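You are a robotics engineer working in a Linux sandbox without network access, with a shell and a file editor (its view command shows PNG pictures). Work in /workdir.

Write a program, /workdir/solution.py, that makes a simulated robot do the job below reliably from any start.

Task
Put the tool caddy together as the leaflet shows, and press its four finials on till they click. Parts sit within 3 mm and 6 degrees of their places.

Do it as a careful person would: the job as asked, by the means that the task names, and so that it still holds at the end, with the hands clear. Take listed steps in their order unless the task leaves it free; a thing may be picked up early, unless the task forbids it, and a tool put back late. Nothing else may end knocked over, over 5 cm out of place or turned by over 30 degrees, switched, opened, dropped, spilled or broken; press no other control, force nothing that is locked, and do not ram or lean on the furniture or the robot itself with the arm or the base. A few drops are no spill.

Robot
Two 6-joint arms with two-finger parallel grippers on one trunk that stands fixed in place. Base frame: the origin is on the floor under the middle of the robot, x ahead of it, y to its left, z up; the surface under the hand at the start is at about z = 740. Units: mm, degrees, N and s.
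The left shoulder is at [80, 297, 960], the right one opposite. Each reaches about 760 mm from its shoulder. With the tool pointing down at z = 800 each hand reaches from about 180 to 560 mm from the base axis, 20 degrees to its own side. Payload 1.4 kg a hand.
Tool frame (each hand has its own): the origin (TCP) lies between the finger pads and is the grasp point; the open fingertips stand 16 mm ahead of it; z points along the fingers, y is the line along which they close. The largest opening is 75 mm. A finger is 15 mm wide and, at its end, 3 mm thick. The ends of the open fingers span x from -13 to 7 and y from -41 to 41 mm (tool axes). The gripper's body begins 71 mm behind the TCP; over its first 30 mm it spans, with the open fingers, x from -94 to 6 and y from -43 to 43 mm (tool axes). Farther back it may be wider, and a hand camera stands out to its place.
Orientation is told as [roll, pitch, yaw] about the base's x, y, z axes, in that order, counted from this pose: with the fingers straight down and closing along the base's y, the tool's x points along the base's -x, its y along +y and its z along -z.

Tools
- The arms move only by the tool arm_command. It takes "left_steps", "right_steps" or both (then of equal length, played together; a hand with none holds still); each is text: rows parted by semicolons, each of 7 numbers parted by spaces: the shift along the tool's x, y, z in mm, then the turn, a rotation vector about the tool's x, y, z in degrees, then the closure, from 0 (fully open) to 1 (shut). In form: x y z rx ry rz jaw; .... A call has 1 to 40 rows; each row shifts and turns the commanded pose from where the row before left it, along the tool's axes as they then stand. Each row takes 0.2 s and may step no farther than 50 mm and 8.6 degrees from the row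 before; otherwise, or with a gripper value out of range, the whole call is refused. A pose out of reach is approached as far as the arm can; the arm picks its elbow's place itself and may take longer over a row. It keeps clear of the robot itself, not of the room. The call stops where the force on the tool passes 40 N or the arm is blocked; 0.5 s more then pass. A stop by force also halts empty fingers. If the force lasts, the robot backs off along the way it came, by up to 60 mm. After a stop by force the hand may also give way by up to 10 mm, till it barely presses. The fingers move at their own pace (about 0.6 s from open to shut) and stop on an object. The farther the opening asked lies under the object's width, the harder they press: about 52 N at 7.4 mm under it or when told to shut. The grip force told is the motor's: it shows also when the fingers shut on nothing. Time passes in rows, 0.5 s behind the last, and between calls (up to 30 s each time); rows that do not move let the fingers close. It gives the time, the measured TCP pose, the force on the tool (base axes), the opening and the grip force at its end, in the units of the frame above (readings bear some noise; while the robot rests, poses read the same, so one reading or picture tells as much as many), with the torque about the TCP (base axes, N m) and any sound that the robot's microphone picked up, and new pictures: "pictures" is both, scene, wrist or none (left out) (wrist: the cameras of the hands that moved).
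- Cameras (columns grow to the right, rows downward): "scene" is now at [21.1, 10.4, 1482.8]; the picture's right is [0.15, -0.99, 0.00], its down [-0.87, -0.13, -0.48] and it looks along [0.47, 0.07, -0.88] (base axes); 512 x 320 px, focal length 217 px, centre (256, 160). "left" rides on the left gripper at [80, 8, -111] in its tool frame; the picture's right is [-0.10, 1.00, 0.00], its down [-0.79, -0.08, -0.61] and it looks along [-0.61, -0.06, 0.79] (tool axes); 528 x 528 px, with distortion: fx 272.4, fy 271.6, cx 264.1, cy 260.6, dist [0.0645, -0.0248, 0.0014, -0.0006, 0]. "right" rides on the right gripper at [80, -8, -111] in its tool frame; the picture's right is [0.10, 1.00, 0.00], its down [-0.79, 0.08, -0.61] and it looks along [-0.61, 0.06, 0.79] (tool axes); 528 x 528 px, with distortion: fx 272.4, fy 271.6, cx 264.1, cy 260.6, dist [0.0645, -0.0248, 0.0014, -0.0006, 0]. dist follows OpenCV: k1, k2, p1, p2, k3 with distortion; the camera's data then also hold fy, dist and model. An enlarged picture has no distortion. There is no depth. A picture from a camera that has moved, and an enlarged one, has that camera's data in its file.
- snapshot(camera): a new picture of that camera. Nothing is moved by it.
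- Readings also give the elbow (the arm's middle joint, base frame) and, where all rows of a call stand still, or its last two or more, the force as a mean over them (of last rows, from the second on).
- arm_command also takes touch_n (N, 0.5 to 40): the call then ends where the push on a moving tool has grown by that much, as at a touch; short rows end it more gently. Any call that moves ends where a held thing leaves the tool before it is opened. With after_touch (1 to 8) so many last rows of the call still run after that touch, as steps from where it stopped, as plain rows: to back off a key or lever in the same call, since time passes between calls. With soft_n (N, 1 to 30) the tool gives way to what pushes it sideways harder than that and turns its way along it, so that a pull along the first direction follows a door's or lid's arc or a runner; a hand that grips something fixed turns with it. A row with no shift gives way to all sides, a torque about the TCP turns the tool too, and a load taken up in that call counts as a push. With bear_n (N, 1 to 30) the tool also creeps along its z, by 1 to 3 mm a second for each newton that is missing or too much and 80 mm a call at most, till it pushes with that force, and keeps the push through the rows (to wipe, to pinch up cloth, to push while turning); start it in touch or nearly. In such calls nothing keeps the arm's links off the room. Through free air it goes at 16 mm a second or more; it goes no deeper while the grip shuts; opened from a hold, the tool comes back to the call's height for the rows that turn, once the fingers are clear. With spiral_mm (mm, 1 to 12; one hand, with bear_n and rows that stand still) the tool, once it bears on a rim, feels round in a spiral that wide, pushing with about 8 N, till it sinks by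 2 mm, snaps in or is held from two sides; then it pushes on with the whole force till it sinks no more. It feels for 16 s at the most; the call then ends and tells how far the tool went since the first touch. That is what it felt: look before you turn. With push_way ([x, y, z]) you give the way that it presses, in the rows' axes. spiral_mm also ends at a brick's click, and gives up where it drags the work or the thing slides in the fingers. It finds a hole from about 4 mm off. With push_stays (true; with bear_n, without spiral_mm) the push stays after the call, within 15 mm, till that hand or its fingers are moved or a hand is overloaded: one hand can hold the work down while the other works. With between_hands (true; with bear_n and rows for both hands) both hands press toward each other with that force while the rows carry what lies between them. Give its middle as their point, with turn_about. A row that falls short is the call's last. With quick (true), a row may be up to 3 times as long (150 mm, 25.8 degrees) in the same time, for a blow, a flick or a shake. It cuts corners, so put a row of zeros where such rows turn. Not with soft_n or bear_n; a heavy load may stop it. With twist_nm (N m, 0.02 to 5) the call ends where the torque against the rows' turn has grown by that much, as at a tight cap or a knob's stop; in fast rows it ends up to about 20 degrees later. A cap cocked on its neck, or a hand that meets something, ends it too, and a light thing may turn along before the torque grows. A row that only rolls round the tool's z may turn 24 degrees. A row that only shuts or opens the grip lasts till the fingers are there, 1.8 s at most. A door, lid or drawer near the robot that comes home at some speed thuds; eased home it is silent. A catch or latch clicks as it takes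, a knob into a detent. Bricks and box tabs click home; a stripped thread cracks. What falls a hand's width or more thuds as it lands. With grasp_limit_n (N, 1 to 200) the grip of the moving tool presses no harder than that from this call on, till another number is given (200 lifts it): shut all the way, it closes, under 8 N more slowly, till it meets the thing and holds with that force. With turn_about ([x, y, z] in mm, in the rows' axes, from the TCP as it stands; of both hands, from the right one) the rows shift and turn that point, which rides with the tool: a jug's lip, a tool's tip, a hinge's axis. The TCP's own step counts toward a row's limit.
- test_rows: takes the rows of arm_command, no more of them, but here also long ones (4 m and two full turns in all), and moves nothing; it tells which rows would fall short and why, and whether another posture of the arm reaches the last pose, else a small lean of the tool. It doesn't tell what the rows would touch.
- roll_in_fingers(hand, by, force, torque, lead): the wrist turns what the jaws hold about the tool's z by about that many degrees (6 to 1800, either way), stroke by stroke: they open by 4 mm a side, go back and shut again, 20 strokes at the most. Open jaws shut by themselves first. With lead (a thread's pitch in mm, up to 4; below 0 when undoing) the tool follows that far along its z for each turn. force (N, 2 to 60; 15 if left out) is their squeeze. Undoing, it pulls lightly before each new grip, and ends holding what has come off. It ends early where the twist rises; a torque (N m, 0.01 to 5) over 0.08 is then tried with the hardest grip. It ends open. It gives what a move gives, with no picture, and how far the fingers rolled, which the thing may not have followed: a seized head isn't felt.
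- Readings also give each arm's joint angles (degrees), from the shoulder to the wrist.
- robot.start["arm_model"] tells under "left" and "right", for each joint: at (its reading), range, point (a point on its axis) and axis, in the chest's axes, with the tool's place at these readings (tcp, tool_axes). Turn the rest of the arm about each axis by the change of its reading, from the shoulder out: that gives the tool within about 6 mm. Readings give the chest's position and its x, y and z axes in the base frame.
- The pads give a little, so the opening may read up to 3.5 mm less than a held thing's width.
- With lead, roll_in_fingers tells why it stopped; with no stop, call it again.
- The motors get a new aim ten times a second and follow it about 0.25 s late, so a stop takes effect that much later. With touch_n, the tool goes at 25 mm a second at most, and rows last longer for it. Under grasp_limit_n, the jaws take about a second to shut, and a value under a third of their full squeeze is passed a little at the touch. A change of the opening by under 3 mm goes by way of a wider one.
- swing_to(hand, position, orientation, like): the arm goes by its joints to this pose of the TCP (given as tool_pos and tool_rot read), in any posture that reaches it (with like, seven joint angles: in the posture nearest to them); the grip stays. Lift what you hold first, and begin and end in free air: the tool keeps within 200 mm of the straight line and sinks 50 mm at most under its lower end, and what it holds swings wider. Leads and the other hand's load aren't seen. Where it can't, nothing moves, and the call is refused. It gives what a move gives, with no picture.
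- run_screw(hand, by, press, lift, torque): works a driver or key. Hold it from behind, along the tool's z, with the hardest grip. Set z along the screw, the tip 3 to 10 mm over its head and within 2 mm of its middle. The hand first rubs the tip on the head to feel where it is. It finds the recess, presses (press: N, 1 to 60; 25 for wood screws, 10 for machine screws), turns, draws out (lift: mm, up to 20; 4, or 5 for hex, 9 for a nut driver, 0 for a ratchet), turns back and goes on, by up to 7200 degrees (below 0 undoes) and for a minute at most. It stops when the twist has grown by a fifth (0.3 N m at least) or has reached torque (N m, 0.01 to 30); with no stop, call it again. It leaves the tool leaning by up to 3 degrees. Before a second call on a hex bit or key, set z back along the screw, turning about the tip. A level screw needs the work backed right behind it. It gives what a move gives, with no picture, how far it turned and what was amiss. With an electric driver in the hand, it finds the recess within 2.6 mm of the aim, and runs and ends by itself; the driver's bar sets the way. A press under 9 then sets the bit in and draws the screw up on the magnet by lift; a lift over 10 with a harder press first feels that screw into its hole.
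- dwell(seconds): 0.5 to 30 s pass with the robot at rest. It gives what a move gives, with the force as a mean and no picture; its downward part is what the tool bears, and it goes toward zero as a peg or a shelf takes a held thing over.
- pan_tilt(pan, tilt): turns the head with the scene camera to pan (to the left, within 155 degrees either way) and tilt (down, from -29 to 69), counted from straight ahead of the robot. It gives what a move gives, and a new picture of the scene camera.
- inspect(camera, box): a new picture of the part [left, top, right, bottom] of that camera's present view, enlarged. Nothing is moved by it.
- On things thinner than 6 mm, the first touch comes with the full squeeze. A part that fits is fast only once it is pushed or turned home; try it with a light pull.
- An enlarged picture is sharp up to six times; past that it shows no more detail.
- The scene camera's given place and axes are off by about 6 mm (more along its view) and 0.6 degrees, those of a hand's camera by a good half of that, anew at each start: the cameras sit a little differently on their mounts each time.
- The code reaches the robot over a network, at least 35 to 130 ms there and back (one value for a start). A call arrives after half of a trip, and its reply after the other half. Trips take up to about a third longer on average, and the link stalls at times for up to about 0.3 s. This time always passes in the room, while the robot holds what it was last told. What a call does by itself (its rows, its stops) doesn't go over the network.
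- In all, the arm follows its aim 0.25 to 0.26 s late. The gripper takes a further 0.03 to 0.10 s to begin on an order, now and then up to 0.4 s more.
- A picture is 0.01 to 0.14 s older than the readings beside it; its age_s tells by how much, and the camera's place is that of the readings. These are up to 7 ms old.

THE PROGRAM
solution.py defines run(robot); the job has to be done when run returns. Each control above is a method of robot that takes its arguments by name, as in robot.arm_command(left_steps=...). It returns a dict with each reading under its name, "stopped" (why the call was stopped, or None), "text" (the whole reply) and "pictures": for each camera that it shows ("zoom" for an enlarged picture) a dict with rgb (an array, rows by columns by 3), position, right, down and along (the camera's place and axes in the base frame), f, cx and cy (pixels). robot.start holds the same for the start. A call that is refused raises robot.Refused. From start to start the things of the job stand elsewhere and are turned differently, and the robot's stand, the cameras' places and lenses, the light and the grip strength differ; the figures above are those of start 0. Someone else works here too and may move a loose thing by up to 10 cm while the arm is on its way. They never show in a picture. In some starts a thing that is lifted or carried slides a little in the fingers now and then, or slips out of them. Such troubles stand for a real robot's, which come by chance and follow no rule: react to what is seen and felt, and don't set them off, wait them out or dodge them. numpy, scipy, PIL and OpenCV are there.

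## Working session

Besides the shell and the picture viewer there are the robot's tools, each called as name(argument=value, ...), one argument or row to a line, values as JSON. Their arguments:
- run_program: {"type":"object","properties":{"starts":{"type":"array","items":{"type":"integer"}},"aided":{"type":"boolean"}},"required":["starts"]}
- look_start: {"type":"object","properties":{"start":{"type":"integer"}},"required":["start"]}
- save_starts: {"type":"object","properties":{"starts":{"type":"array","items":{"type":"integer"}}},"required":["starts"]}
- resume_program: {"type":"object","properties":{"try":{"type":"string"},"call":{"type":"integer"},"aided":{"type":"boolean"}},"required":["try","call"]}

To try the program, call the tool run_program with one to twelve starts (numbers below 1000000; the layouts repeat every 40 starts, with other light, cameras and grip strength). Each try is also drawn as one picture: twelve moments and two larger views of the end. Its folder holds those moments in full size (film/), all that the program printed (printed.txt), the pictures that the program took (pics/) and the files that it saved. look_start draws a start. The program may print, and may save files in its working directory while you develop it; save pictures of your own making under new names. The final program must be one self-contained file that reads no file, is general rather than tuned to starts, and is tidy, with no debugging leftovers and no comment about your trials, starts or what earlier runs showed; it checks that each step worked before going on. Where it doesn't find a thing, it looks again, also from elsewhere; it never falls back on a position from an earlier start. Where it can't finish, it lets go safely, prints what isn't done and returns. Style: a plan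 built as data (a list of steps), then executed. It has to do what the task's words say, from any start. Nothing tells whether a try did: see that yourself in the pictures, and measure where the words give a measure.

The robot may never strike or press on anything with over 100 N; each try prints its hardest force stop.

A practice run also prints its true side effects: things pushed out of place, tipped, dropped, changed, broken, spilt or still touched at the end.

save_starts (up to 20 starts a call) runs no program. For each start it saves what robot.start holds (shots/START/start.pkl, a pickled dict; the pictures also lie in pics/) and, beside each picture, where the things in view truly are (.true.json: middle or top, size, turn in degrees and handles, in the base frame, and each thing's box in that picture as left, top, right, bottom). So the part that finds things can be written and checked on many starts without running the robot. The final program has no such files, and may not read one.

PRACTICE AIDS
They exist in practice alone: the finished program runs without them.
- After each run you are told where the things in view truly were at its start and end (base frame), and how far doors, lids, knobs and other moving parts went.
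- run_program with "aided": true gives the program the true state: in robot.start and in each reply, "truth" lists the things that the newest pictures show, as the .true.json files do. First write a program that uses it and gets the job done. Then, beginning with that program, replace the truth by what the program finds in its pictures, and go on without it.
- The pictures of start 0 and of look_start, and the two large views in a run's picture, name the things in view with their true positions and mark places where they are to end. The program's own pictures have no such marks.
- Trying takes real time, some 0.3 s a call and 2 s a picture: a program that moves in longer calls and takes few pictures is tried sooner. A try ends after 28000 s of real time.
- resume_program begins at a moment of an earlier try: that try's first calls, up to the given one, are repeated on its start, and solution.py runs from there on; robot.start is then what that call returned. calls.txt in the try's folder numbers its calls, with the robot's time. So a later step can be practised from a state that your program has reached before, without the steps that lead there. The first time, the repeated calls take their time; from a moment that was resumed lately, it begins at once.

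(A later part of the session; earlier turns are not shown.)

```bash
cd /workdir; cat src/d_belief.py src/e_arm.py src/f_ground.py src/g_kinds.py
```

```text
# ----------------------------------------------------------------------------
# What is believed about the arms, the cameras and the things, and how firmly
# ----------------------------------------------------------------------------

class Belief:
    """A Kalman filter over keyed blocks of numbers."""

    def __init__(self):
        self.slots, self.mean, self.spread = {}, np.zeros(0), np.zeros((0, 0))

    def __getitem__(self, key):
        return self.mean[self.slots[key]]

    def save(self):
        return self.mean.copy(), self.spread.copy()

    def restore(self, saved):
        self.mean, self.spread = (array.copy() for array in saved)

    def start(self, key, doubt, mean=0.0):
        if key not in self.slots:
            self.slots[key] = len(self.mean) + np.arange(len(doubt))
            self.mean, self.spread = np.pad(self.mean, (0, len(doubt))), np.pad(self.spread, (0, len(doubt)))
        self.loosen(key, doubt, keep=0.0)
        self.mean[self.slots[key]] = mean

    def loosen(self, key, doubt, keep=1.0):
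        at = self.slots[key]
        keep = np.broadcast_to(keep, at.shape)
        self.mean[at] *= keep
        self.spread[at] *= keep[:, None]
        self.spread[:, at] *= keep
        self.spread[at, at] += np.square(doubt)

    def freedom(self, cameras, body):
        """The motions that a body may have before each camera, and how the belief follows each of them."""
        at = np.concatenate([self.slots[key] for key in dict.fromkeys(sum((each.keys() for each in cameras), body.keys()))])
        backs, rates = [inv(body.frame()) @ camera.frame() for camera in cameras], []
        for k in at:
            self.mean[k] += 0.01
            changes = [back @ inv(camera.frame()) @ body.frame() for back, camera in zip(backs, cameras)]
            self.mean[k] -= 0.01
            rates.append(100 * np.ravel([(change[:3, 3], turn_of(change)) for change in changes]))
        rates, least = np.array(rates), np.diag(([0.04] * 3 + [0.02] * 3) * len(cameras)) ** 2
        root = np.linalg.cholesky(rates.T @ self.spread[np.ix_(at, at)] @ rates + least)
        return twists_of(body.frame()) @ root.reshape(len(cameras), 6, -1), self.spread[:, at] @ rates @ inv(root).T

    def learn(self, gain, amounts, spread=None):
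        self.mean += gain @ amounts
        if spread is not None:
            self.spread -= gain @ (np.eye(len(amounts)) - spread) @ gain.T


class Body:
    """A thing or a camera. It sits at `seat` on its holder, give or take a slack that the belief keeps."""

    def __init__(self, belief, name, shape=None, kind=None):
        self.belief, self.name, self.shape, self.kind = belief, name, shape, kind
        self.holder, self.seat, self.fitted = None, None, False

    def put(self, holder, seat, doubt, pivot=(0, 0, 0)):
        self.holder, self.seat, self.pivot = holder, seat, np.array(pivot)
        self.belief.start(self, doubt)

    def loosen(self, doubt):
        self.belief.loosen(self, doubt)

    def local(self):
        moved, axes = self.belief[self][:3], turn(self.belief[self][3:])
        return self.seat @ pose(moved + self.pivot - axes @ self.pivot, axes)

    def frame(self):
        return self.holder.frame() @ self.local() if self.holder else self.local()

    def keys(self):
        return [self] + (self.holder.keys() if self.holder else [])

    def solid(self):
        return self.shape, self.frame()


def on_table(shift_mm, turn_deg):
    """The doubt about something that stands flat."""
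    return shift_mm, shift_mm, 0, 0, 0, turn_deg


def observe(looks, body, others, along=(), least=0.5, doubt=None):
    """Fits a body, and what goes along with it, to the views of each camera; learns if the fit is good. Gives its score."""
    belief, before = body.belief, body.belief.save()
    if doubt is not None:
        body.loosen(doubt)
    for first in (True, False):
        bases, gain = belief.freedom(looks, body)
        sights = []
        for camera, basis in zip(looks, bases):
            for view in looks[camera]:
                view.frame = camera.frame()
                sights.append(Sight(view, [other.solid() for other in others], basis))
        things = [thing.solid() for thing in (body, *along)]
        fit = fit_things(sights, things) if first else refine(sights, things, np.zeros(gain.shape[1]), (2, 2))
        if fit.score < least:
            belief.restore(before)
            break
        corners = carry(body.frame(), body.shape.corners)
        small = all(norm(carry(sight.motion(fit.amounts), corners) - corners, axis=1).max() < 2.5 for sight in sights)
        belief.learn(gain, fit.amounts, fit.spread if small or not first else None)
        if small:
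            break
    return fit.score
# ----------------------------------------------------------------------------
# One arm: soft joints with friction, and readings that are somewhat off
# ----------------------------------------------------------------------------

FRICTION = np.array([0.45, 1.6, 1.1, 0.9, 0.8, 0.8])
STIFFNESS = np.array([1.4, 1.4, 1.4, 0.175, 0.175, 0.175])
JOINT_DOUBT = np.array([0.5, 0.3, 0.3, 2.6, 1.8, 2.4])
SAG = np.array([[0, 0, 0, 0], [0.24, 0.15, -0.05, 0], [0, 0.56, -0.17, 0], [0, 0, -0.39, 0], [0, 0, 0, -0.18], [0, 0, 0, 0]])
PLAY = np.array([0.15, 0.12, 0.12, 0.13, 0.14, 0.14])
ROW_MM, ROW_DEG, MOST_ROWS = 48.0, 8.3, 40
MOST_STRAIN, TOUCH_N = 25.0, 4.5
CLEAR_VIEW = np.array([-0.34, 0.0, 0.94])
WIDEST = 75.0
HAND_POINTS = np.array(box(-94, 6, -50, 50, -101, -64) + box(-90, 0, -45, 45, -220, -220) + box(103, 103, -24, 24, -135, -120)
                       + [(x, side * y, z) for side in (1, -1) for x, y, z in (
                           (6, 31, 16), (6, 31, -24), (-33, 31, -13), (-50, 41, -28), (-66, 51, -44),
                           (80, 24, -105), (92, 24, -105), (50, 0, -70), (25, 0, -35))])


class Trouble(Exception):
    """A step did not go as meant."""


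class Arm:
    """Joint angles here are the motors' (`q` as read, `aim` as commanded); tool poses are true ones."""

    def __init__(self, robot, belief, name):
        self.robot, self.belief, self.name = robot, belief, name
        self.q = self.aim = inverse(name, self.read_pose(robot.start))
        self.lags, self.way = np.array([FRICTION, -FRICTION]), np.ones(6)
        self.gap, self.clicked, self.adrift, self.sides = WIDEST, False, False, (-400.0, 400.0)
        belief.start((name, "offset"), JOINT_DOUBT)
        belief.start((name, "play"), PLAY)
        belief.start((name, "foot"), (1.2, 1.4, 1.2, 0.18, 0.3), (1.5, 0.0, -1.0, 0.0, -0.78))
        usual = inverse(name, tool_pose((400, 300 * SIDE[name], 850)))
        self.levers = np.array([(forward(name, usual + unit) - forward(name, usual - unit))[:3, 3] / 2 for unit in np.eye(6)])
        self.camera, self.lens = Body(belief, name), View(robot.start["pictures"][name])
        start = self.read_pose(robot.start)
        seat = pose((80.4, 7.9 * SIDE[name], -110.9), (inv(start) @ self.lens.frame)[:3, :3])
        self.camera.put(self, seat, (3, 3, 3.5, 0.35, 0.35, 0.35))
        self.picture_bias = (self.lens.frame - start @ seat)[:3, 3]
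        self.take(robot.start)

    def read_pose(self, reply):
        return tool_pose(reply[self.name + "_tool_pos"], reply[self.name + "_tool_rot"])

    def keys(self):
        return [(self.name, key) for key in ("offset", "play", "foot")]

    def error(self, q):
        """How far the joints truly stand from their readings: fixed offsets, play, and sag under their weight."""
        sines = np.sin(np.radians([q[1], q[1] + q[2] - 14, q[1] + q[2] + q[3] - 180, q[4] - 90]))
        return self.belief[self.name, "offset"] + self.belief[self.name, "play"] + SAG @ sines

    def footing(self):
        """How the whole arm is shifted and leans; at its usual place the offsets turn the tool but hardly move it."""
        foot, shoulder = self.belief[self.name, "foot"], np.array([60.0, 300 * SIDE[self.name], 960.0])
        axes = turn((*foot[3:], 0))
        return pose(foot[:3] - self.belief[self.name, "offset"] @ self.levers + shoulder - axes @ shoulder, axes)

    def frame(self, q=None):
        q = self.q if q is None else q
        return self.footing() @ forward(self.name, q + self.error(q))

    def solid(self):
        return make_hand(round(self.opening)), self.frame()

    def joints(self, tool, longest=2000.0):
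        true = inverse(self.name, inv(self.footing()) @ tool, longest)
        return true - self.error(true - self.error(true))

    def near(self, tool):
        """The joint angles of an easy posture at or near a pose."""
        return np.clip(self.joints(tool, 500.0), JOINT_LOW + 3, JOINT_HIGH - 3)

    def space(self, x, y, z):
        """How far points are from the robot's plate, from the arms' feet, and from any wall beside the table."""
        plate, feet = np.maximum(x - 167, np.abs(z - 830) - 34), np.hypot(x - 60, np.abs(y) - 300) - 70
        return np.min([plate, feet, y - self.sides[0], self.sides[1] - y], axis=0)

    def room(self, tools):
        """How easily poses are reached, in degrees: within the joints' limits, and with space round the hand."""
        q = inverse(self.name, inv(self.footing()) @ tools) - self.belief[self.name, "offset"]
        points = tools[..., :3, :3] @ HAND_POINTS.T + tools[..., :3, 3:]
        return np.minimum(joint_room(q), self.space(*np.moveaxis(points, -2, 0)).min(-1) / 2)

    def moved_to(self, q):
        keep = np.exp(-np.abs(q - self.q) / 4.0)
        self.belief.loosen((self.name, "play"), np.hypot(PLAY * np.sqrt(1 - keep ** 2), 0.02), keep)
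        self.q = q

    def take(self, reply):
        self.reply, self.opening = reply, reply[self.name + "_opening"]
        self.clicked |= any(sound in str(reply.get("heard")) for sound in ("snap", "click"))
        self.moved_to(inverse(self.name, self.read_pose(reply)))

    def load(self):
        return self.reply[self.name + "_ft_force"][2]

    def picture(self):
        return self.taken(View(self.robot.snapshot(camera=self.name)["pictures"][self.name]))

    def close_up(self, point, size):
        """An enlarged picture of so many pixels of the hand's view around a point."""
        self.lens.frame = self.camera.frame()
        corner = np.clip(self.lens.pixels(point) - size / 2, 0, self.lens.size - size).astype(int)
        return self.taken(View(self.robot.inspect(camera=self.name, box=np.r_[corner, corner + size].tolist())["pictures"]["zoom"]))

    def taken(self, view):
        self.moved_to(inverse(self.name, shift(*-self.picture_bias) @ view.frame @ inv(self.camera.seat)))
        return view

    def aimed(self, eye, yaw, point):
        """The tool pose with its camera at the eye, leaning till that sees a point well clear of the fingers."""
        axes = turn((0, 0, yaw)) @ DOWN
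        axis = np.cross(axes @ CLEAR_VIEW, (point - eye) / norm(point - eye))
        axes = turn(np.degrees(np.arcsin(norm(axis))) * axis / norm(axis)) @ axes
        return pose(eye - axes @ self.camera.seat[:3, 3], axes)

    def send(self, aims, gap=None, **options):
        """Commands one row for each set of joint angles (more where a step is too long)."""
        self.gap = self.gap if gap is None else gap
        jaw, rows = np.clip(1 - self.gap / WIDEST, 0, 1), []
        for aim in np.clip(aims, JOINT_LOW - (0, 0, 4, 0, 0, 0) + 0.2, JOINT_HIGH - 0.2):
            step = inv(forward(self.name, self.aim)) @ forward(self.name, aim)
            pieces = int(1.1 * max(norm(step[:3, 3]) / ROW_MM, norm(turn_of(step)) / ROW_DEG)) + 1
            path = [forward(self.name, q) for q in np.linspace(self.aim, aim, pieces + 1)]
            rows += [[*step[:3, 3], *turn_of(step), jaw] for step in map(np.matmul, map(inv, path), path[1:])]
            self.aim = aim
        for k in range(0, len(rows), MOST_ROWS):
            text = ";".join(" ".join(f"{value:.4f}" for value in row) for row in rows[k:k + MOST_ROWS])
            self.take(self.robot.arm_command(**{self.name + "_steps": text}, **options))
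            if self.reply["stopped"]:
                self.aim, self.adrift = self.q, True
                raise Trouble(f"the {self.name} arm was stopped ({self.reply['stopped']})")
            if any("out of reach" in key for key in self.reply):
                short = norm((forward(self.name, self.aim) - forward(self.name, self.q))[:3, 3])
                say('SHORT', short, [value for key, value in self.reply.items() if "out of reach" in key])
                self.take_aim()
                if short > 20:
                    raise Trouble(f"the {self.name} arm fell short by {short:.0f} mm")
                return

    def take_aim(self):
        """In free air: sets the command, which drifts and which a stop changes, to where the hand stands."""
        place = np.round(forward(self.name, self.q)[:3, 3], 1)
        angles = np.round(Rotation.from_matrix(forward(self.name, self.q)[:3, :3] @ DOWN).as_euler("xyz", degrees=True), 2)
        self.aim, self.adrift = self.q, False
        with contextlib.suppress(self.robot.Refused):
            self.take(self.robot.swing_to(hand=self.name, position=place.tolist(), orientation=angles.tolist()))
            self.aim = inverse(self.name, tool_pose(place, angles))

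    def follow(self, path, gap=None, rest=1, free=True):
        """Goes through joint angles, each aim leading by as much as the joint lags when it turns that way."""
        aims = []
        start = farthest = turned_at = self.q
        for q in path:
            back = (q - farthest) * self.way < -0.08
            self.way, turned_at = np.where(back, -self.way, self.way), np.where(back, farthest, turned_at)
            farthest = self.way * np.maximum(q * self.way, farthest * self.way)
            aims.append(q + np.where(self.way > 0, *self.lags))
        self.send(aims + aims[-1:] * rest, gap)
        if free:
            error = np.clip(path[-1] - self.q, -0.9, 0.9)
            driven = (np.abs(path[-1] - turned_at) > 0.2) & ((error * self.way > 0) | (np.abs(self.q - start) > 0.06))
            self.lags += 0.55 * error * driven * [self.way > 0, self.way < 0]

    def route(self, *stops):
        """Joint angles, row by row, from where the arm stands through these, easing in and out."""
        stops, sizes = [self.q, *stops], [0.0]
        for a, b in zip(stops, stops[1:]):
            step = inv(forward(self.name, a)) @ forward(self.name, b)
            sizes.append(sizes[-1] + max(norm(step[:3, 3]) / 28, norm(turn_of(step)) / 5.2, np.abs(b - a).max() / 5, 1))
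        marks = sizes[-1] * (1 - np.cos(np.linspace(0, np.pi, int(sizes[-1]) + 4))) / 2
        return np.array([np.interp(marks, sizes, joint) for joint in np.transpose(stops)]).T

    def line(self, start, end, step):
        """Joint angles along a straight line of the tool, slowing down at its end."""
        count = int(max(norm(end[:3, 3] - start[:3, 3]) / step, norm(turn_of(inv(start) @ end)) / 3)) + 1
        shares = np.r_[np.arange(count), count - 0.5, count - 0.15, count] / count
        return [self.joints(blend(start, end, share)) for share in shares]

    def glide(self, tool, step):
        self.follow(self.line(self.frame(), tool, step), free=False)

    def sink_to(self, tool):
        """Glides down to a pose, and on where friction alone leaves it short; tells how far above it the tool ends."""
        extra = np.zeros(6)
        for _ in range(3):
            self.follow([q + extra for q in self.line(self.frame(), tool, 7)], free=False)
            short = self.frame()[2, 3] - tool[2, 3]
            if not 2 < short < 12 or self.load() > TOUCH_N:
                break
            extra += 0.8 * (self.joints(tool) - self.q)
        return short

    def settle(self, tool):
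        """Comes down to a nearby pose with every joint turning one way, so that friction acts the same each time."""
        goal = self.joints(tool)
        run = self.joints(shift(z=-4) @ tool) - self.joints(shift(z=4) @ tool)
        run += np.where(run > -0.02, 0.35, -0.35)
        count = int(norm(self.frame(goal - run)[:3, 3] - self.frame()[:3, 3]) / 12) + 2
        self.follow(np.linspace(self.q, goal - run, count + 1)[1:])
        self.follow([goal - share * run for share in (1, 0.75, 0.5, 0.3, 0.15, 0.05, 0)])

    def rise(self, height, step=12.0):
        """Goes straight up, or as nearly so as the arm reaches, starting slowly."""
        start, height = self.frame(), max(height, 0.0)
        tools = [shift(z=z) @ start for z in np.unique(np.minimum(np.r_[0, 3, 7:height + step:step], height))]
        self.follow([np.clip(self.joints(tool, 510.0), JOINT_LOW + 0.5, JOINT_HIGH - 0.5) for tool in tools], free=False)

    def haul(self, tool_at, length):
        """Drags a load along a way (a pose for each share of it), leading by as much more as the load needs."""
        marks = np.unique(np.minimum(np.r_[0, 8, 16, 26, 40:length + 25:25], length)) / length
        extra = np.zeros(6)
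        for a, b in zip(marks, np.r_[marks[1:], 1]):
            self.follow([self.joints(tool_at(share)) + extra for share in np.linspace(a, b, 5)[1:]], rest=0, free=False)
            say('haul', b, self.joints(tool_at(b)) - self.q, (self.frame() - tool_at(b))[:3, 3], self.opening, self.reply[self.name + '_ft_force'])
            extra += 0.7 * (self.joints(tool_at(b)) - self.q)
            if self.opening < 1:
                raise Trouble("the load has slipped from the fingers")

    def push(self, force, point, rows=5):
        """Bears straight down at a point that rides with the tool."""
        tip = carry(inv(self.frame()), point)
        levers = np.degrees([carry(self.frame(self.q + 0.01 * unit), tip)[2] - point[2] for unit in np.eye(6)]) / 10
        force = min(force, MOST_STRAIN / np.abs(levers / STIFFNESS).max())
        aim = self.q + self.lags.mean(0) - force * levers / STIFFNESS
        self.send(list(np.linspace(self.aim, aim, rows + 1)[1:]) + [aim])
        say('push', force, self.aim - self.q, self.reply[self.name + '_ft_force'], self.reply[self.name + '_ft_torque'], [k + ':' + str(v) for k, v in self.reply.items() if not k.startswith(('left', 'right', 'chest', 'head', 'truth', 'text', 'pictures', 'stopped'))])

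    def ease(self):
        """Takes the strain off the joints."""
        self.send(list(np.linspace(self.aim, self.q + self.lags.mean(0), 4)[1:]))

    def grip(self, gap):
        self.send([self.aim], gap)
# ----------------------------------------------------------------------------
# Finding things roughly, by colour, on a map of the table
# ----------------------------------------------------------------------------

CELL = 2.5
MAP_LOW, MAP_HIGH = np.array([100.0, -650.0]), np.array([900.0, 650.0])


def disc(mm):
    return cv2.getStructuringElement(cv2.MORPH_ELLIPSE, (2 * round(mm / CELL / 2) + 1,) * 2)


def blobs(mask):
    """The connected pieces of a mask as arrays of cells, the largest first."""
    count, labels, stats, _ = cv2.connectedComponentsWithStats(mask.astype(np.uint8))
    return [np.argwhere(labels == k) for k in (1 + np.argsort(-stats[1:, cv2.CC_STAT_AREA]))[:12]]


def filled(size, cells):
    mask = np.zeros(size, np.uint8)
    cv2.fillConvexPoly(mask, cv2.convexHull(np.round(cells[:, ::-1]).astype(np.int32)), 1)
    return mask > 0


class Ground:
    """Pictures from one place, laid onto the plane of the table as hues against the table's own."""

    def __init__(self, views):
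        self.eye = views[0].frame[:3, 3]
        self.size = tuple(((MAP_HIGH - MAP_LOW) / CELL).astype(int))
        self.everywhere = points = np.dstack([*self.places(np.indices(self.size).T).T, np.full(self.size, TABLE_Z)])
        hue, self.seen = np.zeros(self.size + (2,), np.float32), np.zeros(self.size, bool)
        for view in views:
            pixels = view.pixels(points).astype(np.float32)
            inside = view.inside(pixels, -0.5) & ((points - self.eye) @ view.frame[:3, 2] > 50)
            colour = np.log(cv2.remap(cv2.GaussianBlur(view.rgb, (0, 0), 1.0), pixels, None, cv2.INTER_LINEAR,
                                      borderMode=cv2.BORDER_REPLICATE) + 4)
            hue[inside] = (colour[..., [0, 2]] - colour[..., [1]])[inside]
            self.seen |= inside
        own = np.percentile(hue[self.seen], 25, axis=0)
        for _ in range(5):
            own = np.median(hue[self.seen & (norm(hue - own, axis=2) < 0.08)], axis=0)
        self.warmth = (hue - own)[..., 0]
        self.bare = self.seen & (self.warmth < 0.11) & ((hue - own).sum(2) < 0.095)

    @staticmethod
    def places(cells):
        return MAP_LOW + CELL * np.asarray(cells)

    def cells(self, points):
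        """Where points show on the map."""
        rays = points - self.eye
        return ((self.eye + rays * (TABLE_Z - self.eye[2]) / np.minimum(rays[:, 2:], -1))[:, :2] - MAP_LOW) / CELL

    def cover(self, solids, grow=0.0):
        mask = np.zeros(self.size, np.uint8)
        for shape, frame in solids:
            for block in shape.blocks:
                cells = np.clip(np.round(self.cells(carry(frame, block))[:, ::-1]), -5000, 5000)
                cv2.fillConvexPoly(mask, cv2.convexHull(cells.astype(np.int32)), 1)
        return cv2.dilate(mask, disc(grow)) > 0

    def wide(self, mask):
        """The cells of the large pieces of a mask."""
        pieces = blobs(cv2.morphologyEx(mask.astype(np.uint8), cv2.MORPH_OPEN, disc(30)))
        return [cells for cells in pieces if len(cells) * CELL ** 2 > 6000]

    def match(self, solids, near, yaws, unknown):
        """The best (score, pose) for each yaw of a group of solids, drawn as it would look at the place `near`."""
        picture = np.where(self.seen & ~unknown, 1.0 - 2.0 * self.bare, 0.0).astype(np.float32)
        found = []
        for yaw in yaws:
            inside = self.cover([(shape, flat(*near, 0, yaw) @ frame) for shape, frame in solids])
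            ring = (cv2.distanceTransform((~inside).astype(np.uint8), cv2.DIST_L2, 3) < 18 / CELL) & ~inside
            centre = np.round((np.asarray(near) - MAP_LOW) / CELL).astype(int)
            span = np.vstack([np.argwhere(ring), centre])
            low, high = span.min(0), span.max(0) + 1
            pattern = (inside / inside.sum() - ring / ring.sum())[low[0]:high[0], low[1]:high[1]] / 2
            scores = cv2.filter2D(picture, -1, pattern.astype(np.float32), anchor=(centre - low)[::-1].tolist(),
                                  borderType=cv2.BORDER_CONSTANT)
            best = np.unravel_index(scores.argmax(), self.size)
            found.append((scores[best], flat(*self.places(best), 0, yaw)))
        return sorted(found, key=lambda pair: -pair[0])

    def find(self, solids, unknown):
        """The likeliest (score, pose) of a group of solids, first one way round and then the other."""
        guesses = [self.match(solids, (450, y), range(0, 360, 20), unknown)[0] for y in (-280, 0, 280)]
        best = max(guesses, key=lambda pair: pair[0])[1]
        return [self.match(solids, np.clip(best[:2, 3], MAP_LOW + 1, MAP_HIGH - 3),
                           yaw_of(best) + flip + np.arange(-12, 13, 4), unknown)[0] for flip in (0, 180)]

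    def finials(self, unknown):
        """The places of the red things of a finial's size."""
        red = cv2.morphologyEx(((self.warmth > 0.75) & ~unknown).astype(np.uint8), cv2.MORPH_OPEN, disc(6))
        shrink = 1 - 12 / (self.eye[2] - TABLE_Z)
        return [self.eye[:2] + shrink * (self.places(cells.mean(0)) - self.eye[:2])
                for cells in blobs(red) if 110 < len(cells) * (CELL * shrink) ** 2 < 1500]
# ----------------------------------------------------------------------------
# The kit: how each kind of part is gripped, and where the leaflet puts it
# ----------------------------------------------------------------------------

BASE_TOP, RACK_TOP, RACK_PITCH = TABLE_Z + 16, TABLE_Z + 20, 42.0


@dataclasses.dataclass(eq=False)
class Grip:
    """Ways to take hold of something: (tool pose in its frame, cost) pairs, each at any of the turns."""
    ways: list
    turns: tuple
    width: float
    gap: float

    def __post_init__(self):
        self.costs = np.array([cost for _, cost in self.ways])

    def tools(self, frames):
        """The tool poses, by frame, by way and by turn."""
        return frames[..., None, None, :, :] @ np.array([[spin(z=a) @ way for a in self.turns] for way, _ in self.ways])


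@dataclasses.dataclass(eq=False)
class Kind:
    """Seats are frames on the base. Heights are over a seat: `entry` is where the part begins to go in."""
    name: str
    shape: Shape
    grip: Grip
    seats: list
    entry: float
    lift: float
    feet: list
    guide: str = ""


def leaning(x, z, lean):
    """A tool pose with the fingers closing along y, and pointing away from the hand's camera by `lean`."""
    return tool_pose((x, 0, z), (0, -lean, 0))


def by_tips(z, lean):
    """The same, with the lowest corner of the fingertips at height z."""
    sine = np.sin(np.radians(lean))
    return leaning((4 if lean > 0 else 11) * sine, z + 6 * abs(sine), lean) @ shift(z=-16)


def board_grip(spots, gap=17):
    leans = {12: 0.0, 0: 0.5, 24: 1.0, -12: 3.0}
    return Grip([(leaning(x, z, lean), cost + more) for (x, z), cost in spots.items() for lean, more in leans.items()],
                (0, 180), 6, gap)


def rib_grip(pitch, depth):
    """The fingertips reach into two neighbouring slots and pinch the wood between them."""
    return Grip([(by_tips(-depth, lean), cost) for lean, cost in ((0, 0), (12, 0.5), (24, 3), (-12, 2))],
                (0, 180), pitch - 7.5, pitch - 3.4)


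def ends(half):
    return [(-half, 0, 0), (half, 0, 0)]


CORNERS = [flat(POST_X * x, POST_Y * y, 0, yaw) for x, y, yaw in ((-1, -1, 0), (1, -1, 90), (1, 1, 180), (-1, 1, 270))]
POST = Kind("post", make_post(),
            Grip([(spin(z=yaw) @ leaning(-1, 60, lean), cost) for yaw in (0, 90, 180, 270)
                  for lean, cost in ((15, 0), (0, 0.5), (30, 1.5), (42, 5.5), (-15, 3))], (0,), 22, 44),
            CORNERS, entry=14, lift=45, feet=[(0, 0, -14)])
DIVIDER = Kind("divider", make_divider(), board_grip({(14, 44): 0}, gap=30),
               [flat(x, 0, -7, 90) for x in (-SLOT_X, SLOT_X)], entry=7, lift=60, feet=ends(49))
LONG_PANEL = Kind("long panel", make_panel(77.4), board_grip({(-10, 52): 0, (-10, 64): 1.5, (0, 52): 0.5, (0, 64): 2}),
                  [shift(y=y) for y in (-POST_Y, POST_Y)], entry=81, lift=85, feet=ends(77), guide="post")
SHORT_PANEL = Kind("short panel", make_panel(47.4), board_grip({(0, 52): 0, (-10, 52): 0.5, (0, 62): 1.5}),
                   [flat(x, 0, 0, 90) for x in (-POST_X, POST_X)], entry=81, lift=85, feet=ends(47), guide="post")
HANDLE = Kind("handle board", make_handle(), board_grip({(-8, 70): 0, (0, 116): 2}, gap=26),
              [shift()], entry=70, lift=80, feet=ends(79), guide="divider")
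FINIAL = Kind("finial", make_finial(),
              Grip([(by_tips(2, lean), cost) for lean, cost in ((10, 0), (0, 0.3), (20, 0.7), (30, 2), (40, 5), (-15, 3), (-30, 6), (-37, 7))],
                   tuple(range(0, 360, 15)), 26, 46),
              [corner @ shift(z=70) for corner in CORNERS], entry=11, lift=35, feet=[(0, 0, 0)], guide="post")

IN_POST_RACK = [(POST, flat(58 * k - 87, 0, 0, yaw)) for k, yaw in enumerate((0, -90, 90, 0))]
IN_PANEL_RACK = [(kind, shift(0, RACK_PITCH * (k - 3), -14))
                 for k, kind in enumerate([DIVIDER] * 2 + [SHORT_PANEL] * 2 + [LONG_PANEL] * 2 + [HANDLE])]

BASE_RIB, RACK_RIB = rib_grip(2 * SLOT_X, 6.5), rib_grip(RACK_PITCH, 9)
ACROSS_RACK = Grip([(by_tips(-14, lean), cost) for lean, cost in ((0, 0), (15, 0), (30, 2), (-15, 2))], (0, 180), 52, 70)
KINDS = [POST, DIVIDER, LONG_PANEL, SHORT_PANEL, HANDLE, FINIAL]
```

```bash
cd /workdir; cat src/h_bench.py src/i_choice.py
```

```text
# ----------------------------------------------------------------------------
# The bench: where everything is, and looking at it
# ----------------------------------------------------------------------------

TRUNK = (Shape([box(-100, 165, -470, 470, 798, 862)]), np.eye(4))
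HANDS_UP = np.array([0.0, -20.0, 90.0, 60.0, 90.0, 0.0])


class Bench:
    def __init__(self, robot):
        self.robot, self.belief = robot, Belief()
        self.arms = [Arm(robot, self.belief, name) for name in SIDE]
        self.head = Body(self.belief, "head")
        self.base = Body(self.belief, "base", make_base())
        self.panel_rack = Body(self.belief, "panel rack", make_rack(40, 145, RACK_PITCH * np.arange(-3, 4)))
        self.post_rack = Body(self.belief, "post rack", make_rack(110, 26))
        self.stands = {self.base: BASE_TOP, self.panel_rack: RACK_TOP, self.post_rack: RACK_TOP}
        self.parts, self.table, self.walls, self.homes = [], None, [], {}
        self.troubled, self.snags = False, set()
        for rack, contents, doubt in ((self.post_rack, IN_POST_RACK, (0.3, 0.3, 0.05, 0.2, 0.2, 1.0)),
                                      (self.panel_rack, IN_PANEL_RACK, (1.0, 0.3, 0.05, 0.4, 0.1, 0.3))):
            for kind, seat in contents:
                self.add(kind).put(rack, seat, doubt)
        for arm in self.arms:
            fingers = Body(self.belief, "fingers", make_open_fingers())
            fingers.put(arm, np.eye(4), [0.05] * 6)
            observe({arm.camera: [View(robot.start["pictures"][arm.name])]}, fingers, [], least=0.4)

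    def add(self, kind):
        self.parts.append(Body(self.belief, kind.name, kind.shape, kind))
        return self.parts[-1]

    def lose(self, part):
        """A part has left the fingers: a finial is searched for anew, any other where it was taken from."""
        part.put(*part.origin, (2, 1, 0.5, 2, 2, 2))
        if part.kind is FINIAL:
            self.parts.remove(part)

    def other(self, arm):
        return self.arms[arm is self.arms[0]]

    def on(self, holder):
        return [part for part in self.parts if part.holder is holder]

    def held(self):
        return [part for part in self.parts if part.holder in self.arms]

    def loose(self):
        return [part for part in self.on(None) if self.known(part)]

    def bodies(self, *but):
        return [body for body in (*self.stands, *self.parts) if body not in but and self.known(body)]

    def known(self, body):
        return body.seat is not None and (body.holder not in self.stands or body.holder.seat is not None)

    def solids(self, *but):
        return self.walls + [body.solid() for body in self.bodies(*but)]

    def free_seats(self, kind):
        taken = [part.seat[:3, 3] for part in self.parts if part.kind is kind and part.fitted]
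        return [seat for seat in kind.seats if all(norm(seat[:3, 3] - place) > 5 for place in taken)]

    def waiting(self, kind):
        return [part for part in self.parts if part.kind is kind and not part.fitted and self.known(part)]

    def guides(self, kind, seat):
        """The fitted parts into which, or onto which, a part goes."""
        return [part for part in self.parts if part.fitted and part.name == kind.guide
                and kind.shape.distance(carry(inv(seat) @ part.seat, [(0, 0, 65)]))[0] < 12]

    def target(self, kind, seat):
        """Where a part has to go, with its guides standing as they do."""
        guides = self.guides(kind, seat)
        if guides:
            meant = np.array([carry(inv(seat) @ guide.seat, (0, 0, 70)) for guide in guides])
            off = np.array([carry(inv(seat) @ guide.local(), (0, 0, 70)) for guide in guides]) - meant
            yaw = np.degrees((off[:, 1] * meant[:, 0]).sum() / ((meant[:, 0] ** 2).sum() + 1))
            seat = seat @ flat(*off.mean(0)[:2], 0, yaw)
        return self.base.frame() @ seat

    def on_top(self, points):
        """How far points lie inside the edge of the table."""
        return -(points[..., :2] @ self.table[:, :2].T + self.table[:, 2]).max(-1)

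    # The head's camera

    def head_picture(self, overview, points):
        """An enlarged picture of the head's camera that shows these points."""
        overview.frame = self.head.frame()
        pixels = np.clip(overview.pixels(points), 0, overview.size)
        area = np.clip(np.r_[pixels.min(0) - 8, pixels.max(0) + 8], 0, np.tile(overview.size, 2))
        view = View(self.robot.inspect(camera="scene", box=area.astype(int).tolist())["pictures"]["zoom"])
        view.frame = self.head.frame()
        return view

    def survey(self):
        """With the arms parked: finds the table, the leaflet, the base, the racks and the loose finials."""
        if self.head.seat is None:
            self.overview = View(self.robot.pan_tilt(pan=0, tilt=62)["pictures"]["scene"])
            self.head.put(None, self.overview.frame, (6, 6, 8, 0.6, 0.6, 0.6))
        ground = Ground([self.head_picture(self.overview, np.array(box(*xs, *ys, TABLE_Z, TABLE_Z)))
                         for xs in ((470, 880), (180, 470)) for ys in ((-600, 0), (0, 600))])
        unknown = ground.cover([TRUNK] + [body.solid() for arm in self.arms for body in (arm, *self.on(arm))], 16)
        top = np.concatenate(ground.wide(ground.bare & ~unknown))
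        self.table = ConvexHull(ground.places(top)).equations
        for arm in self.arms:
            arm.sides = np.percentile(ground.places(top)[:, 1], (0.2, 99.8)) + (-15, 15)
        unknown |= ~cv2.dilate(filled(ground.size, top).astype(np.uint8), disc(8)).astype(bool)
        for stand in self.stands:
            self.find_stand(ground, stand, unknown)
            if stand.seat is None:
                raise Trouble(f"the {stand.name} is not to be seen")
            unknown |= ground.cover([body.solid() for body in (stand, *self.on(stand))], 8)
        self.walls = []
        for cells in ground.wide(~ground.bare & ~unknown):
            outline = ground.places(cells[ConvexHull(cells).vertices])
            self.walls.append((Shape([[(x, y, z) for x, y in outline for z in (TABLE_Z, TABLE_Z + 280)]]), np.eye(4)))
            unknown |= filled(ground.size, cells)
        self.note_finials(ground, unknown)

    def find_stand(self, ground, stand, unknown):
        height, along = self.stands[stand], self.on(stand)
        solids = [(stand.shape, shift(z=height))] + [(part.shape, shift(z=height) @ part.local()) for part in along]
        guesses = [shift(z=height) @ frame for score, frame in ground.find(solids, unknown) if score > 0.55]
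        old, saved = stand.seat, self.belief.save() if stand.seat is not None else None
        if old is not None:
            guesses = [frame for frame in guesses if abs(wrap(yaw_of(frame) - yaw_of(stand.frame()))) < 90]
        if not guesses:
            return
        view = self.head_picture(self.overview, np.concatenate([carry(guesses[0] @ shift(z=-height) @ frame, shape.corners)
                                                                for shape, frame in solids]))
        tried = []
        for frame in guesses:
            stand.put(None, frame, on_table(6, 3))
            saved_now = self.belief.save()
            score = observe({self.head: [view]}, stand, self.bodies(stand, *along), along, least=0.3)
            tried.append((score, frame, self.belief.save()))
            self.belief.restore(saved_now)
        score, stand.seat, learnt = max(tried, key=lambda entry: entry[0])
        if score < 0.3 and old is not None:
            stand.seat, learnt = old, saved
        self.belief.restore(learnt)

    def note_finials(self, ground, unknown):
        """Takes the red things for the loose finials; one that would be hidden stays where it was last seen."""
        places, loose = ground.finials(unknown), [part for part in self.on(None) if part.kind is FINIAL]
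        for finial in loose:
            cell = np.clip(ground.cells(carry(finial.frame(), [(0, 0, 15)]))[0], 0, np.subtract(ground.size, 1))
            apart = [norm(place - finial.frame()[:2, 3]) for place in places]
            if min(apart, default=99) < 35:
                places.pop(int(np.argmin(apart)))
                finial.loosen(on_table(max(5, min(apart) / 2), 0))
            elif ground.bare[tuple(cell.astype(int))]:
                self.parts.remove(finial)
        for place in places[:len(FINIAL.seats) - sum(part.kind is FINIAL for part in self.parts)]:
            self.add(FINIAL).put(None, shift(*place, TABLE_Z), on_table(9, 0))

    # The hands' cameras

    def find_finials(self, arm):
        """Notes the loose finials that a hand's camera shows, taking its bearings from the base."""
        view = arm.picture()
        self.see_stand({arm.camera: [view]}, self.base, 0.52)
        view.frame = arm.camera.frame()
        ground = Ground([view])
        solids = [TRUNK, arm.solid()] + self.solids(*self.loose())
        self.note_finials(ground, ground.cover(solids, 6) | (self.on_top(ground.everywhere) < -120))

    def watch(self, arm, point, wide):
        """The views of the idle hand, for a second angle on the work at a point; none unless it makes out the base."""
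        watcher = self.other(arm)

        def made_out(view):
            return self.see({watcher.camera: [view]}, self.base, [None], 0.45, 0.4, self.on(self.base))

        if wide and not made_out(watcher.picture()):
            return {}
        view = watcher.close_up(point, 140)
        return {watcher.camera: [view]} if made_out(view) else {}

    def see(self, looks, body, doubts, good, least, along=(), seats=(np.eye(4),)):
        """Fits a body, allowing it more and more doubt, and other seats, till the fit is good; tells if it was found."""
        saved, seat, tried = self.belief.save(), body.seat, []
        for change, doubt in itertools.product(seats, doubts):
            self.belief.restore(saved)
            body.seat = seat @ change
            score = observe(looks, body, self.arms + self.bodies(body, *along), along, least, doubt)
            tried.append((score - 0.04 * bool(tried), score, body.seat, self.belief.save()))
            if score >= good:
                break
        _, score, body.seat, learnt = max(tried, key=lambda entry: entry[0])
        if score < least:
            body.seat = seat
        self.belief.restore(learnt)
        return score >= least

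    def see_stand(self, looks, stand, least=0.44):
        """Finds a stand with its parts, or else by itself, as they may lean; tells if it was found."""
        doubts = [on_table(0.5, 0.3), on_table(6, 3)]
        return any(self.see(looks, stand, doubts, 0.52, least, parts) for parts in dict.fromkeys([tuple(self.on(stand)), ()]))

    def see_base(self, arm, views, point, wide):
        """Finds the base in a hand's views and in the idle hand's; gives the views of both."""
        found = self.see_stand({arm.camera: views}, self.base, 0.44 if wide else 0.36)
        watched = self.watch(arm, point, wide)
        if not found and (wide or not watched):
            raise Trouble("the base is not where it was")
        return {arm.camera: views} | watched

    def see_part(self, looks, part):
        """Finds a part that stands in a rack, in the base or on the table."""
        if part.holder is None:
            found = self.see(looks, part, [on_table(0.5, 0), on_table(10, 0)], 0.65, 0.48)
        elif part.holder is self.post_rack:
            quarters = [spin(z=yaw) for yaw in (0, 90, 180, 270)]
            found = self.see(looks, part, [(0.2, 0.2, 0, 0.1, 0.1, 1), (1, 1, 0.5, 2, 2, 3)], 0.66, 0.4, seats=quarters)
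        else:
            leans = [spin(x=lean) for lean in ((0, 15, -15) if part.kind is DIVIDER else (0,))]
            found = self.see(looks, part, [(0.3, 0.2, 0.05, 0.2, 0.1, 0.2), (2, 1.5, 3, 3, 3, 2)], 0.55, 0.35, seats=leans)
        if not found:
            raise Trouble(f"the {part.name} is not where it was")

    def see_held(self, looks, part):
        """Finds a part in the fingers, where it may have slid or swung."""
        slight, wide = self.in_fingers(part, 0.2, 0.05), self.in_fingers(part, 7, 0.3)
        swung = [inv(part.seat) @ spin(y=angle) @ part.seat for angle in (0, 12, -12, 24, -24, 36, -36)]
        if not (self.see(looks, part, [slight, wide], 0.85, 0.45) or part.kind is FINIAL
                or self.see(looks, part, [wide], 0.6, 0.35, seats=swung)):
            raise Trouble(f"the {part.name} is not seen in the fingers")

    @staticmethod
    def in_fingers(part, along, across):
        """The doubt about a held part, which can shift and turn along the pads far more than across them."""
        axes, roll = part.seat[:3, :3].T ** 2, across if part.kind is FINIAL else min(1.5 * along, 5)
        return np.sqrt(np.r_[axes @ np.square([along, across, along]), axes @ np.square([across, roll, across])])
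# ----------------------------------------------------------------------------
# Choosing arms, grips and ways
# ----------------------------------------------------------------------------

AMPLE, EASY, SCANT, NEVER = 12.0, 10.0, 1.0, -40.0


@dataclasses.dataclass
class Hold:
    """An arm grips a body in one of the ways of a grip, turned about the upright of a frame on that body."""
    score: float
    arm: Arm
    body: Body
    grip: Grip
    way: int
    frame: np.ndarray

    def tool(self):
        return self.body.frame() @ self.frame @ self.grip.ways[self.way][0]

    def hand(self):
        return make_hand(round(self.grip.gap), True), self.tool()

    def above(self, height):
        """The tool drawn off: along the fingers from a finial, along its own upright from anything else."""
        tool = self.tool()
        way = tool[:3, 2] if self.body.kind is FINIAL else self.body.frame()[:3, 2]
        return shift(*way * height / way[2]) @ tool


def rate_ways(arm, grip, frames, motions, solids=None):
    """For each way of gripping at the frames, and moving so from there: its rating at its best turn, and that turn."""
    tools = grip.tools(frames)
    rooms = np.min([arm.room(motion @ tools) for motion in motions], axis=0)
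    rates = np.minimum(rooms, AMPLE) + 0.02 * rooms - 0.004 * np.abs(inverse(arm.name, tools)[..., 5])
    if solids is not None:
        hand = make_hand(round(grip.gap), True)
        for way_tools, way_rates in zip(tools, rates):
            best = 0.0
            for k in np.argsort(-way_rates):
                if way_rates[k] > best:
                    clear = np.interp(clearance([(hand, way_tools[k])], solids, 9), (-9, -5, 0, 9), (-5, SCANT, 4, AMPLE))
                    way_rates[k] = min(way_rates[k], clear + 0.05 * way_rates[k])
                    best = max(best, way_rates[k])
    return np.maximum(rates.max(-1), NEVER), np.take(grip.turns, rates.argmax(-1))


def rate_taking(bench, arm, part, frames, solids=None):
    """The ratings for taking a part; while one of its kind is held, that one keeps its arm and its way."""
    rates, turns = rate_ways(arm, part.kind.grip, frames, (np.eye(4), shift(z=part.kind.lift)), solids)
    if part.holder in bench.arms:
        rates = np.where((part.holder is arm) & (np.arange(rates.shape[-1]) == part.way), AMPLE, NEVER) + 0 * rates
    return rates, turns


def rate_setting(arm, kind, frames, solids=None):
    return rate_ways(arm, kind.grip, frames, (np.eye(4), shift(z=kind.entry + 16)), solids)


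def join_rates(grip, taking, setting):
    """From ratings by (arm, part, way) and by (arm, seat, way): the scores by (arm, part, seat, way)."""
    a, b = taking[..., :, None, :], setting[..., None, :, :]
    low = np.minimum(a, b)
    return np.where(low < SCANT, low - 10, low + 0.1 * (np.maximum(a, b) - AMPLE) - grip.costs)


def pairings(scores):
    """All orders of seats for the parts, and how easy the hardest job of each order is."""
    parts, seats = scores.shape[-3:-1]
    orders = np.array(list(itertools.permutations(range(seats), parts)))
    jobs = scores.max((-4, -1))[..., np.arange(parts), orders]
    return orders, 0.85 * jobs.min(-1) + 0.15 * jobs.mean(-1)


def shunned(bench, arm, body, grip):
    """The extra cost of the ways of gripping that have failed before."""
    return np.array([4.0 * ((arm, body, way) in bench.snags) for way in range(len(grip.ways))])


def choose_job(bench, kind):
    """The hold and the seat of the first job in the best pairing of the waiting parts with the free seats."""
    parts, seats, arms = bench.waiting(kind), bench.free_seats(kind), bench.arms
    taking = np.array([[rate_taking(bench, arm, part, part.frame(), bench.solids(part, part.holder)) for part in parts]
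                       for arm in arms])
    setting = np.array([[rate_setting(arm, kind, bench.base.frame() @ seat, bench.solids(
        bench.base, *bench.held(), *(bench.guides(kind, seat) if kind is FINIAL else ()))) for seat in seats] for arm in arms])
    scores = join_rates(kind.grip, taking[:, :, 0], setting[:, :, 0])
    scores -= np.array([[[shunned(bench, arm, part, kind.grip)] for part in parts] for arm in arms])
    orders, eases = pairings(scores)
    i, j = max(enumerate(orders[eases.argmax()]), key=lambda ij: (parts[ij[0]].holder in arms, scores[:, ij[0], ij[1]].max()))
    a, way = np.unravel_index(scores[:, i, j].argmax(), scores[:, i, j].shape)
    hold = Hold(scores[a, i, j, way], arms[a], parts[i], kind.grip, way, spin(z=taking[a, i, 1, way]))
    return hold, seats[j] @ spin(z=setting[a, j, 1, way])


def choose_hold(bench, grips, motions, solids_for):
    """The best hold of a free hand among some grips, each a (body, frame on it, grip, cost)."""
    holds = []
    for (body, frame, grip, cost), arm in itertools.product(grips, bench.arms):
        if not bench.on(arm):
            drawn_off = shift(z=body.kind.lift if body.kind else 35)
            rates, turns = rate_ways(arm, grip, body.frame() @ frame, [np.eye(4), drawn_off, *motions], solids_for(body))
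            scores = np.where(rates < SCANT, NEVER, rates - grip.costs - cost - shunned(bench, arm, body, grip))
            way = scores.argmax()
            holds.append(Hold(scores[way], arm, body, grip, way, frame @ spin(z=turns[way])))
    return max((hold for hold in holds if hold.score > NEVER), key=lambda hold: hold.score, default=None)


def loose_hold(bench, part, *ignored):
    return choose_hold(bench, [(part, np.eye(4), part.kind.grip, 0)], (), lambda body: bench.solids(body, *ignored))


def choose_route(bench, arm, goal, gap):
    """Joint angles, row by row, of the lowest route to a posture that keeps the hand and its load clear."""
    held = bench.on(arm)
    mine = [(make_hand(round(max(gap, arm.opening)), True), np.eye(4))] + [(part.shape, part.local()) for part in held]
    solids = bench.solids(*held) + [bench.other(arm).solid()]

    def clear(tool):
        placed = [(shape, tool @ frame) for shape, frame in mine]
        points = np.concatenate([carry(frame, shape.corners) for shape, frame in placed])
        return min(clearance(placed, solids), arm.space(*carry(tool, HAND_POINTS).T).min() + 10, points[:, 2].min() - TABLE_Z)

    ends_at = arm.frame(), arm.frame(goal)
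    ends_clear = [clear(tool) for tool in ends_at]
    best = (-np.inf, None)
    for height, inward in itertools.product((0, 880, 920, 955, 990, 1025), (0, 60)):
        stops = []
        for tool in ends_at:
            way_in = np.array([60, 300 * SIDE[arm.name]]) - tool[:2, 3]
            if height > tool[2, 3] + 10 or inward:
                stops.append(arm.near(shift(*inward * way_in / norm(way_in), max(height - tool[2, 3], 0)) @ tool))
        route, margin = arm.route(*stops, goal), np.inf
        for q in route[1:-1]:
            tool = arm.frame(q)
            needed = min(25, *(at_end + 0.15 * norm(tool[:3, 3] - end[:3, 3]) for end, at_end in zip(ends_at, ends_clear)))
            margin = min(margin, clear(tool) - needed)
            if margin <= best[0]:
                break
        if margin > best[0]:
            best = (margin, route)
        if margin > -3:
            break
    return best[1]
```

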